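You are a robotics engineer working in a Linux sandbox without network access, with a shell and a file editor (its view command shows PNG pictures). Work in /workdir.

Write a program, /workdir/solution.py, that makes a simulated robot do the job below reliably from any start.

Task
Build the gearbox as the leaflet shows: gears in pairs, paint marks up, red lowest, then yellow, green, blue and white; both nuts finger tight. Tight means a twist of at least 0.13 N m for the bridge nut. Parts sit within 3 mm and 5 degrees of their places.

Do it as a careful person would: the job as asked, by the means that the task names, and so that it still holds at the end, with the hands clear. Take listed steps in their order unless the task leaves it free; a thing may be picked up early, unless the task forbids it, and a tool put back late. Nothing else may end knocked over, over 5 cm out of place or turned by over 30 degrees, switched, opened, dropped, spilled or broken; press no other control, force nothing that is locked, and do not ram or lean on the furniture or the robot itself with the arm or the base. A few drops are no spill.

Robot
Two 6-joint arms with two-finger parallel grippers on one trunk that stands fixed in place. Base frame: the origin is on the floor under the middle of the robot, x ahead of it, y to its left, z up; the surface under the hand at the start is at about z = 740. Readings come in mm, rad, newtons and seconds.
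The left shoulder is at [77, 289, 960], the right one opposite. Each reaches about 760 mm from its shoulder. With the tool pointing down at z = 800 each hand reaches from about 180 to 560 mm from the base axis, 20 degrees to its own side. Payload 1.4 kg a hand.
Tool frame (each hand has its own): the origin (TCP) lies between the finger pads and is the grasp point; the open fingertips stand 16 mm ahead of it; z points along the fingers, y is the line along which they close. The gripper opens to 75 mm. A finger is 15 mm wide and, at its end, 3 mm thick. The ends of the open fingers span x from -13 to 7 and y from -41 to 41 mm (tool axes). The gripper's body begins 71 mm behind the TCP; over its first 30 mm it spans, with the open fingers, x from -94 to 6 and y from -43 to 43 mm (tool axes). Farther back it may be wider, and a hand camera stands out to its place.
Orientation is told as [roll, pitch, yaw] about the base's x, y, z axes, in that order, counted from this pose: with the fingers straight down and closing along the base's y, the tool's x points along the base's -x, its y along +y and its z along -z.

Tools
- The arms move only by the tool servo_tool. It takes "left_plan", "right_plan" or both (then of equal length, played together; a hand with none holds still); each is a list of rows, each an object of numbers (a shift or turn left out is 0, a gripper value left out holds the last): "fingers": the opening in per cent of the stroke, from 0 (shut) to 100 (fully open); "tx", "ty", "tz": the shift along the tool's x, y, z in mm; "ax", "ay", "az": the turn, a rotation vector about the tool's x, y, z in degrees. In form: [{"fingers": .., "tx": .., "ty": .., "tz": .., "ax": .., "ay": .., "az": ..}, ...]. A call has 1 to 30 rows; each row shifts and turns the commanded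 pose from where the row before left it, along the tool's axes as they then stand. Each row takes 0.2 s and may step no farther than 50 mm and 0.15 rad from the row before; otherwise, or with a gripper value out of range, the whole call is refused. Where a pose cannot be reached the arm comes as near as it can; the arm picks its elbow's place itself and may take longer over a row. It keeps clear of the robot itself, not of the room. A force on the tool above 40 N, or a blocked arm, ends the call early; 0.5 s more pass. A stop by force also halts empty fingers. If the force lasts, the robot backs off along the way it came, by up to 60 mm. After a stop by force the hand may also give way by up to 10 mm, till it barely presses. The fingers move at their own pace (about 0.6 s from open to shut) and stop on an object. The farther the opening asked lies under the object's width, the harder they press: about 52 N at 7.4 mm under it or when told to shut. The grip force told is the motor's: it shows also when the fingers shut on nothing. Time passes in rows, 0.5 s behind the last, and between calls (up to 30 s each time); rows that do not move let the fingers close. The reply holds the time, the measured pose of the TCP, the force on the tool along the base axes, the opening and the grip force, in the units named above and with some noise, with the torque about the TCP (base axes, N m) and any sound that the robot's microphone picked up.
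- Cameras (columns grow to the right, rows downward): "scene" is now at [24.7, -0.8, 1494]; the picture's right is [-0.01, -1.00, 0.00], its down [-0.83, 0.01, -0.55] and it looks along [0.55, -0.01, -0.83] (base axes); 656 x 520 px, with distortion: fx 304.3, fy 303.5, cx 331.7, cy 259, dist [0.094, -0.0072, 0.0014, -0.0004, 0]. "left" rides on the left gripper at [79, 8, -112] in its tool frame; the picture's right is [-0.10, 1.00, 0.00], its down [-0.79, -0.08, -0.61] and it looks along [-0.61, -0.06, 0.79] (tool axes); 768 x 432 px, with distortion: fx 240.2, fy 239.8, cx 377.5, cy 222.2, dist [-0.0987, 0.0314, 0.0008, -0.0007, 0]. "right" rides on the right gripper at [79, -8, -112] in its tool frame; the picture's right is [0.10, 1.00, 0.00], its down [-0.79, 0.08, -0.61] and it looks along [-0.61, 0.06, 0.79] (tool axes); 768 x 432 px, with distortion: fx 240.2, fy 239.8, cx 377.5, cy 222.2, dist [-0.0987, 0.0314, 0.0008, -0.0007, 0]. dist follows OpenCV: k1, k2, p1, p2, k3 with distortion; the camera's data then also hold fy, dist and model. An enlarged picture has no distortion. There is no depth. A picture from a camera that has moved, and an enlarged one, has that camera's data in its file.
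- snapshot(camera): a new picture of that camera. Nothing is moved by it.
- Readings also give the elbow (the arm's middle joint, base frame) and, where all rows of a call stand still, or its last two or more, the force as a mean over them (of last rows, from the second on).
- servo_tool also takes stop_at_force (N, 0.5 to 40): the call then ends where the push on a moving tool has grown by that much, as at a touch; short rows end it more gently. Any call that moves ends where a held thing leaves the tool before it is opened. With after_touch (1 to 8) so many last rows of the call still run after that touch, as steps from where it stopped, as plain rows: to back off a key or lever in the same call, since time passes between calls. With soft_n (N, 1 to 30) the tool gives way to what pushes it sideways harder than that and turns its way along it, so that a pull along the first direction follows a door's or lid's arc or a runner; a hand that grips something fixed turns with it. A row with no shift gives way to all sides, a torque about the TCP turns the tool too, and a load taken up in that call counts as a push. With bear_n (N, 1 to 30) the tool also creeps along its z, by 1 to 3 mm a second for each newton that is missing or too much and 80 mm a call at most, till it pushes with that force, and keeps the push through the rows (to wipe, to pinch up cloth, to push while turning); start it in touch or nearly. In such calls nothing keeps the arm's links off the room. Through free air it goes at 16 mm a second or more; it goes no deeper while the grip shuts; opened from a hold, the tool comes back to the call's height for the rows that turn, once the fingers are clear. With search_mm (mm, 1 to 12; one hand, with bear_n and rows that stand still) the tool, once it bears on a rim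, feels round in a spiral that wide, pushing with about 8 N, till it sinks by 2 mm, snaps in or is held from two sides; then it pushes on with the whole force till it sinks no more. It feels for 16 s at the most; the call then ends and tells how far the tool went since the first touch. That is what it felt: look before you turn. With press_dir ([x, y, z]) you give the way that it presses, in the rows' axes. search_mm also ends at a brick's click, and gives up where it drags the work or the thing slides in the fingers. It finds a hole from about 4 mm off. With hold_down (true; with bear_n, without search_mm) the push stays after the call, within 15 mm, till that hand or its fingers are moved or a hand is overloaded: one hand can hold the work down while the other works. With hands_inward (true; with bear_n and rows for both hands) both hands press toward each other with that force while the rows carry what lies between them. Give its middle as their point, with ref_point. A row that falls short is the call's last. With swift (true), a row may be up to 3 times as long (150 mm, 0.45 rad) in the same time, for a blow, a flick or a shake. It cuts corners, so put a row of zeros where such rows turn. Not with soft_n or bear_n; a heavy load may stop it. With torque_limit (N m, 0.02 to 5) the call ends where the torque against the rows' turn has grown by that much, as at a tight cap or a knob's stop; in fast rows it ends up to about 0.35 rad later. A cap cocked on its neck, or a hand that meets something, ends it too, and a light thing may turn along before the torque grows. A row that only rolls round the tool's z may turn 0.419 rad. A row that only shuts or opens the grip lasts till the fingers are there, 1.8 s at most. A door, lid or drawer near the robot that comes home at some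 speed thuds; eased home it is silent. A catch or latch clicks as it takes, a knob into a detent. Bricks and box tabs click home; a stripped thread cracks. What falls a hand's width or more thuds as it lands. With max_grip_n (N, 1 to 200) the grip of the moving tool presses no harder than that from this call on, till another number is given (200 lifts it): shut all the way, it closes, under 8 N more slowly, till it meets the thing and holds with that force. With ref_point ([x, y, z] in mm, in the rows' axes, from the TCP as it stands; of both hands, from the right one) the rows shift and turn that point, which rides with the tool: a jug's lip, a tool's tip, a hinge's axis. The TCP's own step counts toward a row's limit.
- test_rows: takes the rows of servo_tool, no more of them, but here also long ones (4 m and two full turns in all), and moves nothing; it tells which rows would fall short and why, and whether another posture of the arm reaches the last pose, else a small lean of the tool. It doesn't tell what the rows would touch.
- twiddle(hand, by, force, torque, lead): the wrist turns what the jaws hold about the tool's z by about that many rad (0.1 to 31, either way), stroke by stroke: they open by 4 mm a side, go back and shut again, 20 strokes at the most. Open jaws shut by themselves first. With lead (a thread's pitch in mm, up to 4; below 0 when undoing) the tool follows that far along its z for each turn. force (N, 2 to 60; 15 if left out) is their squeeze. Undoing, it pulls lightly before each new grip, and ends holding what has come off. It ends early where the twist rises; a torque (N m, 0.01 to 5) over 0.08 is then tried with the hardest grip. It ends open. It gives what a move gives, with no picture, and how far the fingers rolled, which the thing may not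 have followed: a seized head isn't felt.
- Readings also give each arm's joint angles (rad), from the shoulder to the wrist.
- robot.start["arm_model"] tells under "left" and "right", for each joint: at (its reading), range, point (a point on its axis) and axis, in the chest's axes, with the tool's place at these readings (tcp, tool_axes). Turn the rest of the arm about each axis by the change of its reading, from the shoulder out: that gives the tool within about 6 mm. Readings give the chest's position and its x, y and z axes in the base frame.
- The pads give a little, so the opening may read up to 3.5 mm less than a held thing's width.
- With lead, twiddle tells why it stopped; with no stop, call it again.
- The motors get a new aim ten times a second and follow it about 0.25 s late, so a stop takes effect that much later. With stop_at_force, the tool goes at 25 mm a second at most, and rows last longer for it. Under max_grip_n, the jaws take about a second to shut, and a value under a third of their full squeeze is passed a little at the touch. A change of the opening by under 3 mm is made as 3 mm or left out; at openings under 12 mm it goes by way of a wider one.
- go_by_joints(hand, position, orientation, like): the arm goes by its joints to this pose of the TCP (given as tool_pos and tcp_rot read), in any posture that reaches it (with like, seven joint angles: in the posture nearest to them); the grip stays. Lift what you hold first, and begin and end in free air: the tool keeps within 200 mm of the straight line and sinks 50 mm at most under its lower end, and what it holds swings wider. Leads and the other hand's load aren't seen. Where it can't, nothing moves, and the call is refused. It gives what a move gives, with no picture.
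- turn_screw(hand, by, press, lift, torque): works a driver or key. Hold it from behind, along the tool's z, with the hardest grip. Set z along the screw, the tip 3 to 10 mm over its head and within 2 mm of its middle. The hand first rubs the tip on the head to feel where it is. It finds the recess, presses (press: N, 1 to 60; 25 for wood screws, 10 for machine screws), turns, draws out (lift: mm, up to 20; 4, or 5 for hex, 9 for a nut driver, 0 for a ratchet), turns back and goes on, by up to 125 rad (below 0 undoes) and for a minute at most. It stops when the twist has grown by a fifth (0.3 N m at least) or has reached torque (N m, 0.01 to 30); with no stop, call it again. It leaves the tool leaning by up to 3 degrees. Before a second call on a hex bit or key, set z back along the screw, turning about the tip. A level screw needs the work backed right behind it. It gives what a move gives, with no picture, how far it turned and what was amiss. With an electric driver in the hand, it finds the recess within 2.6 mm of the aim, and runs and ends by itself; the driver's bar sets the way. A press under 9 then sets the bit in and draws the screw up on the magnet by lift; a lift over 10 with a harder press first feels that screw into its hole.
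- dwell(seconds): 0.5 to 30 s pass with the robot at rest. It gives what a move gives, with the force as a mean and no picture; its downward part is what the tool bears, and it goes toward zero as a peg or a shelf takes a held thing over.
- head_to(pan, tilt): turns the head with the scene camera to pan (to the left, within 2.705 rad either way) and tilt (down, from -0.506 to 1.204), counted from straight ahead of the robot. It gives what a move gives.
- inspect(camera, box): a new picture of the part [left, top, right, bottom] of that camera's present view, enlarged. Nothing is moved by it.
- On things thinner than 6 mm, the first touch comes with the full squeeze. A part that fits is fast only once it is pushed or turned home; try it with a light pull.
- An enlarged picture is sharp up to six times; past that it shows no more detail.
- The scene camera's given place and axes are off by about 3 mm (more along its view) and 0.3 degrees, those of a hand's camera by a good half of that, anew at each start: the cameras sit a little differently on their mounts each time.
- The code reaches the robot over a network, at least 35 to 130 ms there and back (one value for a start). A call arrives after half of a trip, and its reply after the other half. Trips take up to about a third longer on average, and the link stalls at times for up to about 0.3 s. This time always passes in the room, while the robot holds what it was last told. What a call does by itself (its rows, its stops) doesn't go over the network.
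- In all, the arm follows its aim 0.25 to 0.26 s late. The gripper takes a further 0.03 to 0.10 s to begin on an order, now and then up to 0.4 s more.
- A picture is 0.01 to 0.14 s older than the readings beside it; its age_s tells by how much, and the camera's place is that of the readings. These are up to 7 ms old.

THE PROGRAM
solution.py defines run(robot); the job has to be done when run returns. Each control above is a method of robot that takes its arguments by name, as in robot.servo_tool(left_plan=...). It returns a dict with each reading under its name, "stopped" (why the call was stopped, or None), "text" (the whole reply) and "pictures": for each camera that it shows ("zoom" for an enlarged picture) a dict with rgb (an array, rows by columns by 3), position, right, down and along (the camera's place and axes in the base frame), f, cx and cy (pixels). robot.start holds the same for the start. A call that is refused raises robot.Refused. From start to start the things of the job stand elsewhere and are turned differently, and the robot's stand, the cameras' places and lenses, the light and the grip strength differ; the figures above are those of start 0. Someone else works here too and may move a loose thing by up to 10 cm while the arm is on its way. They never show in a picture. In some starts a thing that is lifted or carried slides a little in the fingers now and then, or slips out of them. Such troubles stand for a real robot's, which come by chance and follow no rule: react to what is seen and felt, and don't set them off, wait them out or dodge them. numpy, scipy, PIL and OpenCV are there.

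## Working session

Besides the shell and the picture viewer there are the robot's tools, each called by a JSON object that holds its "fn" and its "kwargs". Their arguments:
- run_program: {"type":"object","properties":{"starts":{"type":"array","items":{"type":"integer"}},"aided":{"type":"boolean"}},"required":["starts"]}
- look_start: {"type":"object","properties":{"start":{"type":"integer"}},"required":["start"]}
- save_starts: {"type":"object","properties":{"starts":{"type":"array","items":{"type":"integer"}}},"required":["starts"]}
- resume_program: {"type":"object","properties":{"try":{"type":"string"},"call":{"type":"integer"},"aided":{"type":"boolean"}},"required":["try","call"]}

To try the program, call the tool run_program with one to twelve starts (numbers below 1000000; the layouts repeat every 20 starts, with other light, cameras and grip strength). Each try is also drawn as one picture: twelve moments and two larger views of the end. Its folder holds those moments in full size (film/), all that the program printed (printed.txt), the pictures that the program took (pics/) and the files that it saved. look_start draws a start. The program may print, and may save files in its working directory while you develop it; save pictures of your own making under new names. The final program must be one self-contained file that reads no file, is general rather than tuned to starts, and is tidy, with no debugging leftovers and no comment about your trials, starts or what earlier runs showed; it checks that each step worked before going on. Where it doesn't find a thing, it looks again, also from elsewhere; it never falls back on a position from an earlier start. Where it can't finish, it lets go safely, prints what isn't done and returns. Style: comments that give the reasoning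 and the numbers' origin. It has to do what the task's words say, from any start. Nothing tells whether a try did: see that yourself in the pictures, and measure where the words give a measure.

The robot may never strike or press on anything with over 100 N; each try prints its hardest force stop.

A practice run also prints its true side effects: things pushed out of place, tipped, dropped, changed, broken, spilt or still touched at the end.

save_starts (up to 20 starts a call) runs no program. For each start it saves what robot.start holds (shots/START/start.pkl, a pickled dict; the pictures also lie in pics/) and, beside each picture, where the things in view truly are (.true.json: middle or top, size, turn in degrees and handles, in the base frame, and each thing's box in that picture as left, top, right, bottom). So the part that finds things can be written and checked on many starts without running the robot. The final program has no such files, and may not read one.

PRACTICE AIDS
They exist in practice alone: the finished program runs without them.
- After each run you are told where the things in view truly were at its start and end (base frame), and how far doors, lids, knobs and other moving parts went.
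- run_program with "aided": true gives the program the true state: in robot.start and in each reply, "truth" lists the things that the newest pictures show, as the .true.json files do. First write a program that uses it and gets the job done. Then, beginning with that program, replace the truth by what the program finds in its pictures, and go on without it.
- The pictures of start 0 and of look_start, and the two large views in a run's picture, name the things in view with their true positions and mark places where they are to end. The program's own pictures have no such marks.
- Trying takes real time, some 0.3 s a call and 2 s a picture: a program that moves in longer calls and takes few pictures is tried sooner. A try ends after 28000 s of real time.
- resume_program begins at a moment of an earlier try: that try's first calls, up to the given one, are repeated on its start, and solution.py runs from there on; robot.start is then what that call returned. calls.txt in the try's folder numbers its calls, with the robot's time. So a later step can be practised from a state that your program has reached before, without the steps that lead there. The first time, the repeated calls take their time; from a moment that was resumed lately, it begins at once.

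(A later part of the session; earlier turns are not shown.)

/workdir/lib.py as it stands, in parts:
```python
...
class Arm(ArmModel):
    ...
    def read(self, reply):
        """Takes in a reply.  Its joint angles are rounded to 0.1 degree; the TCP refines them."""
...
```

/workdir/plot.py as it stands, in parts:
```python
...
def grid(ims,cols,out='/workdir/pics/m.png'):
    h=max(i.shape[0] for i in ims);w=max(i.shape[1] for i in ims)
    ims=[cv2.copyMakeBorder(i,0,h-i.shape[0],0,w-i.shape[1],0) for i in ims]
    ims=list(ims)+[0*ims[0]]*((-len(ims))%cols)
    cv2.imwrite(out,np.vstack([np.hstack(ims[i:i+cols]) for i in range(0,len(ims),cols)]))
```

View /workdir/runs/039_start1/film.png

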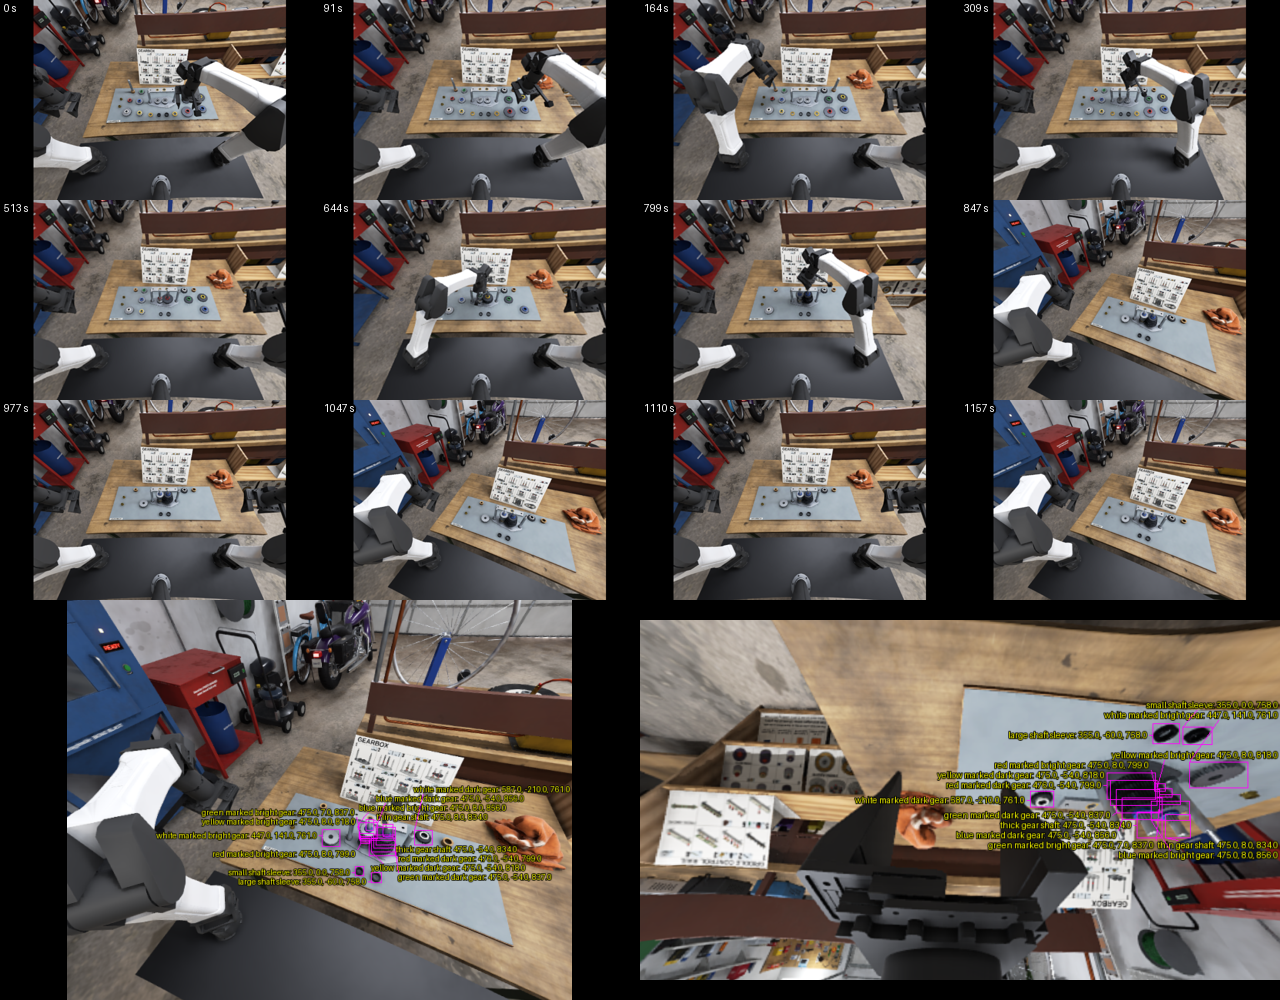

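```bash
cd /workdir && ls runs/039_start1/pics | wc -l; grep -n "inspect" runs/039_start1/calls.txt | awk '{print}' | sed -n '1,3p'; grep -n -A14 "dwell.*82[78]\|82[78].*dwell" runs/039_start1/calls.txt | cut -c1-140 | head -50; ls runs/039_start1/pics | tail -130 | head -20
```

```text
568
6:6 4.8 s inspect
7:7 4.9 s inspect
10:10 6.2 s inspect
541:541 828.8 s dwell
542-542 829.9 s dwell
543-543 830.9 s servo_tool
544-544 832.7 s servo_tool
545-545 837.4 s servo_tool
546-546 838.2 s go_by_joints
547-547 839.3 s dwell
548-548 840.3 s dwell
549-549 841.1 s go_by_joints
550-550 842.2 s head_to
551-551 842.3 s snapshot
552-552 842.4 s inspect
553-553 842.5 s inspect
554-554 843.8 s head_to
555-555 843.8 s snapshot
699_zoom.json
699_zoom.png
701_scene.json
701_scene.png
702_zoom.json
702_zoom.png
703_zoom.json
703_zoom.png
704_zoom.json
704_zoom.png
705_zoom.json
705_zoom.png
706_zoom.json
706_zoom.png
707_zoom.json
707_zoom.png
709_scene.json
709_scene.png
710_zoom.json
710_zoom.png
```

```bash
cd /workdir && ls runs/039_start1/pics | grep -E '^55[0-9]|^56' | grep png | tr '\n' ' '; sed -n 535,540p runs/039_start1/calls.txt | cut -c1-200; python3 - <<'E'
import cv2
from plot import grid
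grid([cv2.imread(f'runs/039_start1/pics/{i}_zoom.png') for i in (557,558)],2)
E
```

```text
550_zoom.png 551_zoom.png 552_zoom.png 564_zoom.png 569_scene.png 535 820.2 s servo_tool
536 822.0 s servo_tool
537 823.0 s dwell
538 823.1 s inspect
539 823.3 s inspect
540 827.7 s servo_tool[ WARN:0@0.009] global loadsave.cpp:275 findDecoder imread_('runs/039_start1/pics/557_zoom.png'): can't open/read file: check file path/integrity
[ WARN:0@0.009] global loadsave.cpp:275 findDecoder imread_('runs/039_start1/pics/558_zoom.png'): can't open/read file: check file path/integrity
Traceback (most recent call last):
  File "<stdin>", line 3, in <module>
  File "/workdir/plot.py", line 18, in grid
    h=max(i.shape[0] for i in ims);w=max(i.shape[1] for i in ims)
  File "/workdir/plot.py", line 18, in <genexpr>
    h=max(i.shape[0] for i in ims);w=max(i.shape[1] for i in ims)
          ^^^^^^^
AttributeError: 'NoneType' object has no attribute 'shape'
```

View /workdir/pics/m.png

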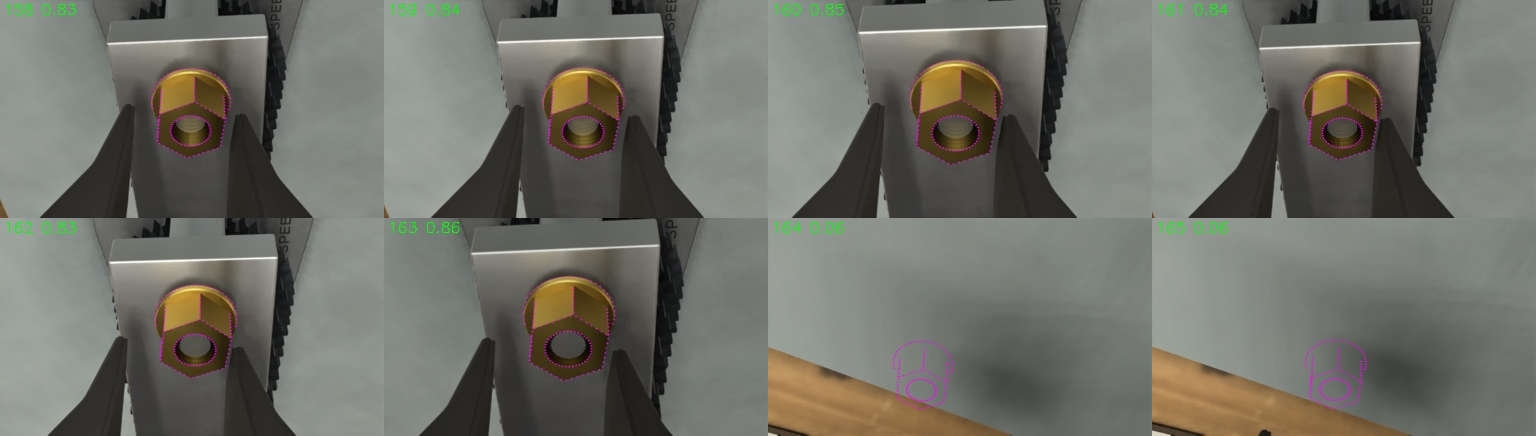

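```bash
cd /workdir && python3 - <<'E'
import cv2,glob
from plot import grid
F=[f for f in sorted(glob.glob('runs/039_start1/pics/*zoom.png')) if 530<int(f.split('/')[-1][:3])<553];print([f[-12:-9] for f in F])
grid([cv2.imread(f) for f in F if f[-12:-9] in('535','536','537','538')][-2:],2)
E
```

```text
['531', '537', '538', '541', '547', '550', '551', '552']
```

View /workdir/pics/m.png

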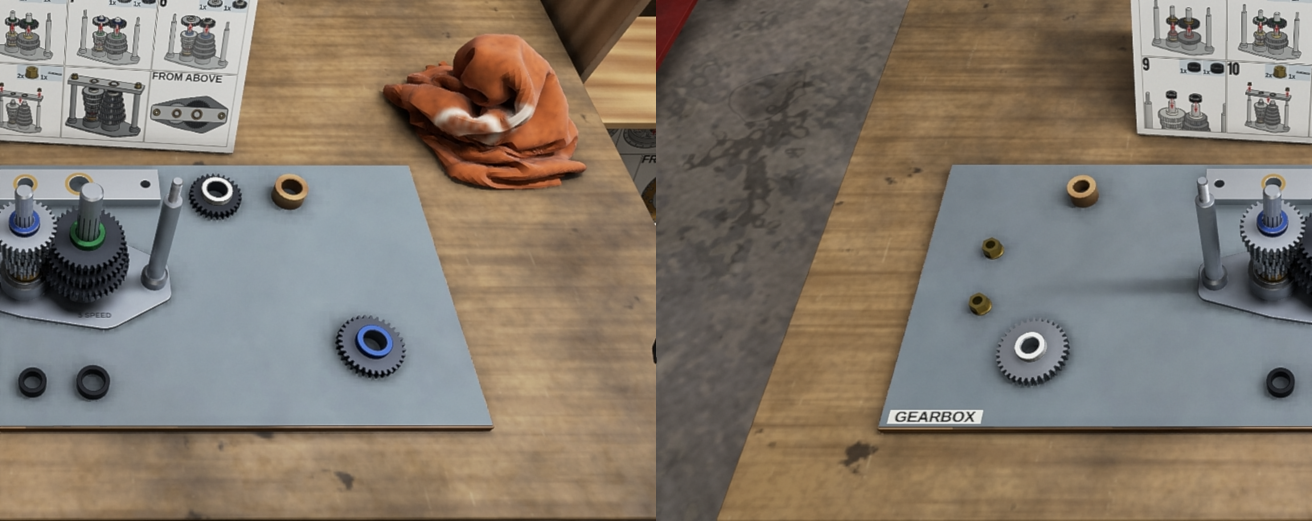

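```bash
cd /workdir && python3 - <<'E'
import cv2,glob
from plot import grid
F=[f for f in sorted(glob.glob('runs/039_start1/pics/*.png')) if 575<int(f.split('/')[-1][:3])<625];print([f.split('/')[-1][:-4] for f in F])
grid([cv2.imread(f'runs/039_start1/pics/{i}_zoom.png') for i in (703,704)],2)
E
```

```text
['580_zoom', '581_zoom', '593_scene', '594_zoom', '595_zoom', '597_scene', '598_zoom', '599_zoom', '600_zoom', '601_zoom', '602_zoom', '603_zoom', '605_scene', '606_zoom', '607_zoom', '608_zoom', '609_zoom', '610_zoom', '611_zoom', '614_zoom', '617_zoom', '622_zoom']
```

View /workdir/pics/m.png

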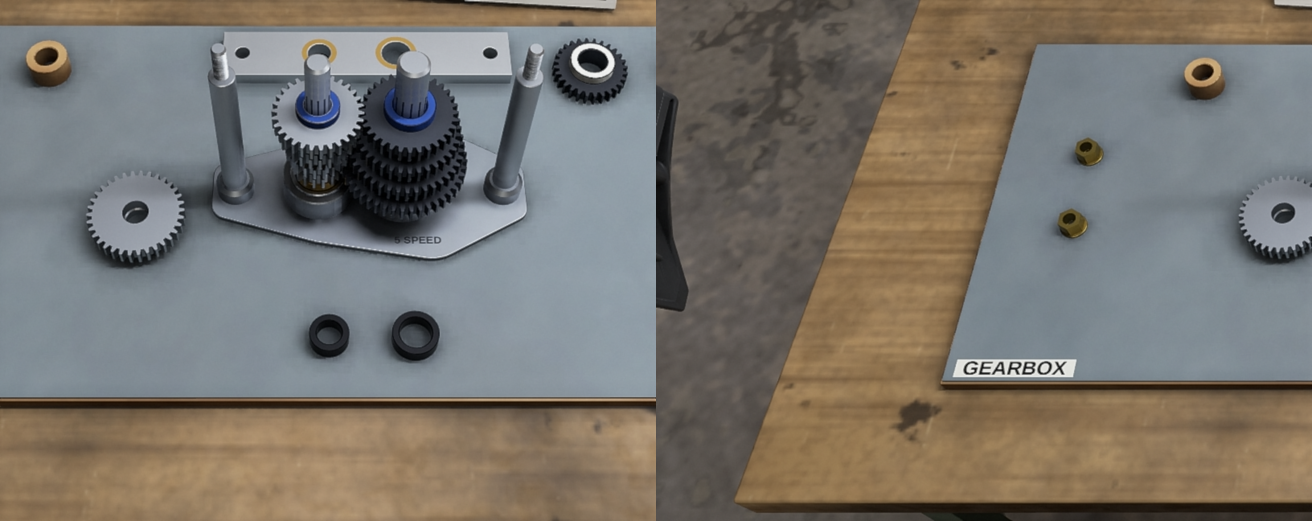

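```bash
cd /workdir && cat > stats.py <<'E'
import sys,glob,re,collections
for d in sorted(sum((glob.glob(f'runs/{a}*') for a in sys.argv[1:]),[])):
    try: L=open(d+'/log.txt').read().split('\n')
    except FileNotFoundError: continue
    like=collections.defaultdict(list);step=''
    ev=[];lu=[];lw=0
    for i,l in enumerate(L):
        if l.startswith('=='): step=l.split()[1]
        if l.startswith('   like'):
            n=' '.join(l.split()[1:-1]);k=[w for w in('stud','nut','gear','collar','sleeve','bridge','bearing','shaft') if w in n][0]
            like[k+('*' if L[i+1].startswith('seated') else '')].append(float(l.split()[-1]))
        if l.startswith('TROUBLE'): ev.append(f'T{step}:'+('slip' if 'left the tool' in l else l[8:60]))
        if l.startswith('there') and not l.endswith('[]') and step!='0': ev.append(f'gone{step}:'+l[l.index('gone')+5:])
        if l.startswith('line_up'): lu.append(step)
        if l.startswith('   feel'): ev.append('feel'+step)
        if l.startswith('held'):
            v=[float(x) for x in re.findall(r'-?\d+\.?\d*',l[l.index('['):l.index('gap')])]
            if max(map(abs,v[:3]))>3 or max(map(abs,v[3:]))>3: ev.append(f'slid{step}:{v}')
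    rep={s:c for s,c in collections.Counter(lu).items() if c>1}
    print(d[5:],'min like',' '.join(f'{k}:{min(v):.2f}' for k,v in like.items() if min(v)<0.4),'| retries',rep,'| strokes',sum(l.startswith('stroke') for l in L),'|',' '.join(ev[:9]))
E
python3 stats.py 039; sed -n '/== 16/,$p' runs/039_start2/log.txt | grep -v "obs\|like\|^nut \[" | cut -c1-150 | awk '!/^stroke 1[12][0-9] .*None/' ; grep -c "still moving" runs/039_start2/log.txt; grep "level\|raised" runs/039_start2/log.txt
```

```text
039_start1 min like collar*:0.27 gear:0.01 | retries {'1': 2} | strokes 0 | T12:slip gone12:['white bright gear'] T12:the white bright gear is not to be found [(array([27 gone12:['white bright gear'] T12:the white bright gear is not to be found [(array([27 gone12:['white bright gear'] T12:the white bright gear is not to be found [(array([ 2 gone12:['white bright gear'] T12:the white bright gear is not to be found [(array([27
039_start2 min like bridge:0.30 bridge*:0.25 | retries {'0': 2} | strokes 40 | T5:slip gone5:['red dark gear'] T6:slip slid16:[-9.03, 1.87, 10.15, -0.93, 0.32, -0.35] slid16:[2.02, -0.57, 4.0, 0.55, 2.29, 0.21]
== 16 bridge 112
checkpoint cp1057
there 0.60 0.55 0.54 0.56 gone []
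plan (np.float64(2.0751067146397197), 11.825106714639723, <<run_path>.Arm object at 0x7f53d8339e80>, -1, 0.75, np.float64(0.37500000000000017))
   at err [-1.   -0.63 -0.74] rot [ 0.2   0.11 -0.03] F [ 1.  -0.6  1.3] gap 64.5
held bridge [-9.03  1.87 10.15] [-0.93  0.32 -0.35] gap 43.4
vantage [-20. -60.  10.]
studs apart 200.12303427661942
held bridge [ 2.02 -0.57  4.  ] [0.55 2.29 0.21] gap 43.2
line_up 0.6 at 37
   lower err [ 0.15 -0.23  1.27] rot [-0.14  0.14  0.16] F [-2.2 -0.3 -2.1] gap 43.2
held bridge [-0.1  -0.07  0.63] [ 0.14 -0.24 -0.16] gap 43.2
height [18.69 20.01]
   lower err [-0.35 -0.77  3.5 ] rot [-0.24  0.22  0.07] F [ 0.6  1.2 -1.2] gap 43.2
held bridge [-0.14  0.01  0.12] [ 0.02  0.02 -0.  ] gap 43.2
height [0.18 0.8 ]
seated [-0.29  0.56 -0.87] [-0.43  0.06 -0.12]
== 17 nut by the thin shaft 126
checkpoint cp1124
there 0.55 0.51 0.56 0.56 gone []
plan left 0.35 [-28.65 -28.65]
   at err [-0.16  0.08  0.45] rot [-0.01 -0.05  0.04] F [-0.1  0.5  1.9] gap 33.1
held nut by the thin shaft [-0.06  1.18  0.42] [-0.68  0.01  0.58] gap 15.9
vantage [ 0.  0. 10.]
held nut by the thin shaft [-0.03 -0.07 -0.05] [-0.2  -0.06  0.03] gap 15.9
line_up 0.6 at 9
   lower err [-0.51 -0.26  3.63] rot [-0.12 -0.01 -0.02] F [ 8.2 -4.7  4.7] gap 15.9
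held nut by the thin shaft [ 0.01 -0.02  0.04] [-0.12  0.2  -0.04] gap 15.9
nut on [-0.49 -0.29  7.58] [-0.08  0.24 28.28]
seated [-0.39 -0.05  9.2 ] [ -0.07   0.14 -31.66]
plan left 0.35 [-34.38 -22.92]
stroke 12 [-0.08 -0.01 -0.07] 15.9 stopped in row 3 (left hand): the torque grew by the amount asked; the commanded pose is now the measured one
stroke 9 [ 0.1  -0.04 -0.05] 15.9 stopped in row 8 (left hand): the torque grew by the amount asked; the commanded pose is now the measured one
== 18 nut by the thick shaft 135
checkpoint cp1530
there 0.53 0.57 0.59 gone []
plan right 0.25 [11.46 28.65]
plan left 10.5 lean 0.15 yaws [ 0.02 -1.31]
   at err [ 0.73  0.43 -0.95] rot [-0.06  0.3   0.01] F [2.7 0.5 1. ] gap 32.9
held nut by the thick shaft [ 0.18  1.21 -0.12] [0.27 0.22 0.86] gap 15.9
   lower err [-0.02 -1.79  3.02] rot [-0.04  0.1   0.17] F [-1.   0.4  1.7] gap 15.9
   lower err [ 0.25 -0.04  2.78] rot [0.24 0.14 0.02] F [ 0.3 -0.4  2.9] gap 15.9
   at err [0.54 0.89 0.83] rot [ 0.07 -0.05  0.02] F [-0.6  0.7  0.8] gap 33.5
held nut by the thick shaft [ 0.42 -1.25 -0.66] [ 0.29 -0.46  0.15] gap 15.9
vantage [ 0. 10. 10.]
held nut by the thick shaft [ 0.18  0.02 -0.23] [ 0.02 -0.02 -0.09] gap 15.9
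line_up 0.5 at 3
   lower err [-0.12  0.18  3.19] rot [-0.01  0.08 -0.01] F [7.  3.5 3.4] gap 15.9
held nut by the thick shaft [ 0.11 -0.04 -0.06] [-0.3  -0.26  0.1 ] gap 15.9
nut on [-0.13  0.04  7.25] [  -0.06    0.51 -102.97]
seated [-0.07  0.    9.24] [ 0.28  0.38 17.05]
plan right 0.25 [11.46 28.65]
stroke 11 [ 0.05  0.03 -0.1 ] 15.9 stopped in row 3 (right hand): the torque grew by the amount asked; the commanded pose is now the measured one
stroke 10 [ 0.05  0.02 -0.01] 16.0 stopped in row 9 (right hand): the torque grew by the amount asked; the commanded pose is now the measured one
5
level [-0.2   0.54  0.  ] [[-0.33  0.68 -0.61 -0.47  0.62 -0.03 -0.96  0.49  0.27  0.33]
```

```bash
cd /workdir && sed -n '/== 16/,/== 17/p' runs/039_start2/log.txt | grep "obs\|like" | cut -c1-130; grep -B1 "like thick collar\|like thin collar" runs/039_start1/log.txt | cut -c1-120
```

```text
  obs 117 0.61 [604.14 -52.68 763.28] d [ 0.56  3.99 -0.73] [0.01 0.11 0.22] t 1074
   like bridge 0.30
  obs 118 0.22 [566.27  66.93 788.24] d [ 1.57 -1.19  1.49] [  -0.7     3.04 -158.61] t 1084
  obs 119 0.53 [ 643.6  -117.86  783.13] d [4.53 1.33 2.6 ] [ 1.37  0.04 22.73] t 1084
  obs 120 0.46 [569.68  56.7  787.04] d [  4.87 -11.32   0.13] [  -1.13    3.72 -158.58] t 1084
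  obs 121 0.63 [ 646.48 -129.22  781.09] d [4.   0.12 3.62] [ 1.45  0.23 22.57] t 1084
  obs 122 0.65 [481.98  67.33 926.07] d [ 3.32 -0.73  0.07] [-0.02  0.01 -0.  ] t 1096
   like stud by the thin shaft 0.65
  obs 123 0.50 [ 481.76 -132.8   926.44] d [ 2.79 -0.85  0.44] [-0.03  0.14 -0.  ] t 1096
   like stud by the thick shaft 0.50
  obs 124 0.67 [419.21  87.71 964.46] d [ 0.58 -1.57  0.32] [  -0.14    2.18 -179.91] t 1096
  obs 125 0.76 [ 417.85 -111.95  956.74] d [-1.6   0.29 -2.88] [ 2.33  0.18 -0.38] t 1096
  obs 126 0.84 [481.79  66.63 929.48] d [-0.11 -0.45 -0.66] [  -0.66   -0.37 -179.93] t 1106
  obs 127 0.81 [ 482.16 -133.44  930.58] d [ 0.14 -0.08  0.27] [-0.38  0.35  0.1 ] t 1106
  obs 128 0.68 [481.42  66.44 910.8 ] d [-0.09 -0.09  0.07] [  0.58   0.21 179.91] t 1110
  obs 129 0.79 [ 481.41 -133.62  911.37] d [ 0.3  -0.06  0.09] [-0.18  0.21 -0.01] t 1110
  obs 130 0.72 [481.55 -57.12 909.7 ] d [-0.29  0.56 -0.87] [-0.43  0.06 -0.12] t 1116
   like bridge 0.25
  obs 36 0.69 [367.07  68.59 759.62] d [ 1.67  0.31 -0.39] [0.22 0.24 0.  ] t 325
   like thin collar 0.68
--
  obs 40 0.27 [481.72  11.09 789.33] d [-2.56 -1.09  0.11] [-0.1  -0.25 -0.05] t 356
   like thin collar 0.27
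--
  obs 41 0.65 [ 367.53 -121.69  759.58] d [ 2.08  2.05 -0.41] [-0.12  0.23  0.  ] t 374
   like thick collar 0.64
--
  obs 45 0.48 [482.79 -49.98 789.07] d [-1.45  0.33 -0.03] [-0.    0.01 -0.05] t 405
   like thick collar 0.47
```

```bash
cd /workdir && python3 - <<'E'
import cv2
from plot import grid
grid([cv2.imread(f'runs/039_start2/obs/{i:03d}.jpg') for i in (117,118,119,120,121,124,130)]+[cv2.imread('runs/039_start1/obs/040.jpg')],4)
E
```

```text
(no output)
```

View /workdir/pics/m.png

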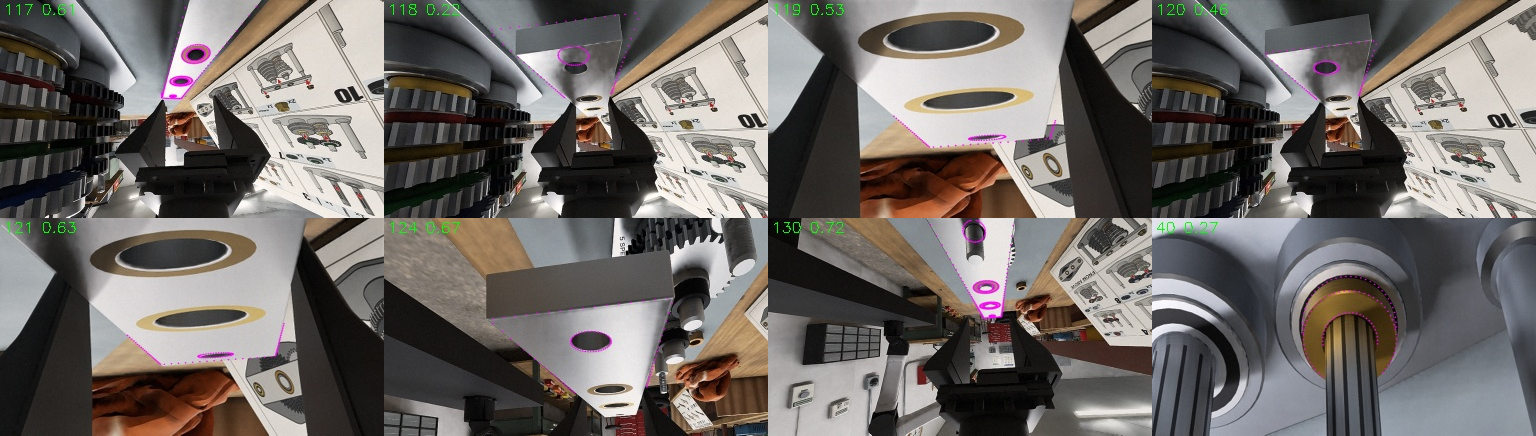

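```bash
cd /workdir && ls && wc -l src/* && cat build.py ed.py dev.py
```

```text
ba.pkl
ba.py
base.py
build.py
cal18.pkl
dev.py
e0.py
e1.py
e10.py
e11.py
e12.py
e13.py
e14.py
e15.py
e16.py
e17.py
e18.py
e19.py
e2.py
e20.py
e21.py
e22.py
e23.py
e24.py
e25.py
e3.py
e4.py
e5.py
e6.py
e7.py
e8.py
e9.py
ed.py
fake.py
fitk.py
kin.py
kin_body.txt
lib.py
meas.pkl
mont.py
off.py
p1.py
p2.py
p3.py
pics
plot.py
reach.py
runs
sfm.py
shots
showlog.py
solution.py
src
src_v1
start0
stats.py
t1.py
t10.py
t11.py
t12.py
t13.py
t14.py
t15.py
t16.py
t17.py
t18.py
t19.py
t2.py
t20.py
t21.py
t22.py
t23.py
t24.py
t25.py
t26.py
t27.py
t28.py
t29.py
t3.py
t30.py
t31.py
t32.py
t33.py
t34.py
t35.py
t36.py
t37.py
t38.py
t39.py
t4.py
t40.py
t41.py
t5.py
t6.py
t7.py
t8.py
t9.py
t_m.py
t_m2.py
tracks.pkl
vis.py
   149 src/10_geometry.py
    67 src/20_kinematics.py
    53 src/25_arm.py
   189 src/27_motion.py
   129 src/30_calibration.py
   250 src/40_fitting.py
   141 src/45_parts.py
    94 src/50_survey.py
   107 src/55_room.py
   190 src/60_bench.py
   233 src/65_handling.py
   135 src/70_steps.py
   128 src/75_nuts.py
   120 src/90_job.py
  1985 total
import sys,glob
def lib(upto=99):
    return ''.join(open(f).read() for f in sorted(glob.glob('/workdir/src/*.py')) if int(f.split('/')[-1][:2])<=upto)
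if __name__=='__main__':
    open('/workdir/lib.py','w').write(lib())
    if len(sys.argv)>1: open('/workdir/solution.py','w').write(lib()+'\n'+open('/workdir/dev.py').read()+'\n'+open(sys.argv[1]).read())
def sub(f,a,b,n=1):
    f='/workdir/src/'+[x for x in __import__('os').listdir('/workdir/src') if x.startswith(f)][0]
    s=open(f).read();assert s.count(a)>=1,(f,a);open(f,'w').write(s.replace(a,b) if n==0 else s.replace(a,b,n))
def redef(f,name,text):
    """replace a top-level def/class by name"""
    import re
    f='/workdir/src/'+[x for x in __import__('os').listdir('/workdir/src') if x.startswith(f)][0]
    s=open(f).read();m=re.search(r'^(def|class) '+name+r'\b',s,re.M);assert m,name
    e=re.search(r'\n\n\n(?=\S)',s[m.start():]);end=m.start()+e.start()+1 if e else len(s)
    open(f,'w').write(s[:m.start()]+text.strip('\n')+'\n'+s[end:])
import pickle, time, os
def save(name,obj): pickle.dump(obj,open(name+'.pkl','wb'))
np.set_printoptions(precision=2,suppress=True,linewidth=170)
def dump_arms(arms):
    return {a.name:{k:v for k,v in a.__dict__.items() if k not in('robot',)} for a in arms}
def load_arms(robot,d):
    out=[]
    for h in ('left','right'):
        a=Arm.__new__(Arm);a.__dict__.update(d[h]);a.robot=robot;a.read(robot.start) if h+'_tool_pos' in robot.start else None;out.append(a)
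    return out
import io
class _P(pickle.Pickler):
    def persistent_id(s,o):
        if type(o).__name__=='Robot' or type(o).__name__=='Spy': return 'robot'
    def reducer_override(s,o):
        if isinstance(o,type) or not (type(o).__name__ in globals() and globals()[type(o).__name__] is type(o)) or type(o).__module__.split('.')[0] in('numpy','scipy'): return NotImplemented
        d=dict(o.__dict__)
        if type(o).__name__=='View': d.pop('image')
        return (dict,(),None,None,iter([('__cls__',type(o).__name__),('d',d)]))
def save(name,obj):
    with open(name+'.pkl','wb') as f: _P(f).dump(obj)
def restore(path,robot=None):
    u=pickle.Unpickler(open(path,'rb'));u.persistent_load=lambda i:robot;memo={}
    def conv(o):
        if id(o) in memo: return memo[id(o)]
        if isinstance(o,dict) and '__cls__' in o:
            c=globals()[o['__cls__']];n=c.__new__(c);memo[id(o)]=n
            n.__dict__.update({k:conv(v) for k,v in o['d'].items()})
            if o['__cls__']=='View': n.image=n.rgb.astype(np.float32)
            return n
        if isinstance(o,dict): return {k:conv(v) for k,v in o.items()}
        if isinstance(o,(list,tuple)): return type(o)(conv(v) for v in o)
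        return o
    o=u.load();return conv(o)
def cube(c,r): return np.array(c)+r*np.array([[i,j,k] for i in(-1,1) for j in(-1,1) for k in(-1,1)])
def overlay(v,items,s=1.0,text=''):
    im=v.rgb[...,::-1].copy()
    for shape,pose in items:
        for u in visible_edges(shape,v,pose.p,pose.R)[1]: cv2.circle(im,tuple(np.int32(np.round(u*16))),16,(255,0,255),-1,cv2.LINE_AA,4)
    if s!=1: im=cv2.resize(im,None,fx=s,fy=s,interpolation=cv2.INTER_AREA)
    cv2.putText(im,text,(3,14),0,0.5,(0,255,0));return im
def rim_misses(shape,v,pose):
    out=[]
    for rim in shape.rims:
        one=Shape([rim],shape.tubes,silhouettes=False);P,u,n,f=visible_edges(one,v,pose.p,pose.R)
        if len(P)<8: out.append(np.nan);continue
        m,c=nearest_edges(v,u,n,f,max(.4*v.scale(pose.p),1.3))
        ctr=pose.point([0,sum(rim[3:]),rim[1]]);k=np.sum((v.project(P+0.01*unit(P-ctr))-u)*n,1)/0.01
        w=c*k*k;out.append(np.sum(c*k*m)/w.sum())
    return np.array(out)

_N=[0]
def note(*a):
    with open('log.txt','a') as f: print(*a,file=f)
_observe=observe
def observe(arm,shape,prior,turns=((0,0,0),)):
    pose,view=_observe(arm,shape,prior,turns);_N[0]+=1
    os.makedirs('obs',exist_ok=True)
    cv2.imwrite('obs/%03d.jpg'%_N[0],overlay(view,[(shape,pose)],0.5,'%d %.2f'%(_N[0],pose.support)))
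    if os.path.exists('/workdir/KEEP'): save('obs/%03d'%_N[0],(shape,prior,turns,view,pose))
    note('  obs',_N[0],'%.2f'%pose.support,pose.p,'d',pose.p-prior.p,np.degrees(turn_of(pose.R)),'t %.0f'%arm.reply['clock'])
    return pose,view
def st(a,t=''): note('  ',t,'err',a.p-a.goal[0],'rot',np.degrees(turn_of(a.R@a.goal[1].T)),'F',a.force,'gap',a.gap)
def checkpoint(bench,name):
    t=bench.robot.dwell(seconds=0.5)['clock']
    if name=='cp': name='cp%d'%t
    save(name,bench);note('checkpoint',name)
def trace():
    old=Arm.play
    def play(a,rows,**o):
        try: old(a,rows,**o)
        finally:
            extra=[l for l in a.reply['text'].split('\n') if not l.startswith(('right_','left_','chest','head','clock'))]
            note('     play',len(rows),'q',np.round(a.posture.q,2),'bias',np.round(1e3*a.bias),'err',a.p-a.goal[0],'F',a.force,a.gap,extra)
    Arm.play=play

def carry_on(robot,path,first,trouble=False):
    b=restore(path,robot)
    for a in b.arms: a.read(robot.start)
    if trouble: recover(b,b.kit.order[first])
    work(b,first)
```

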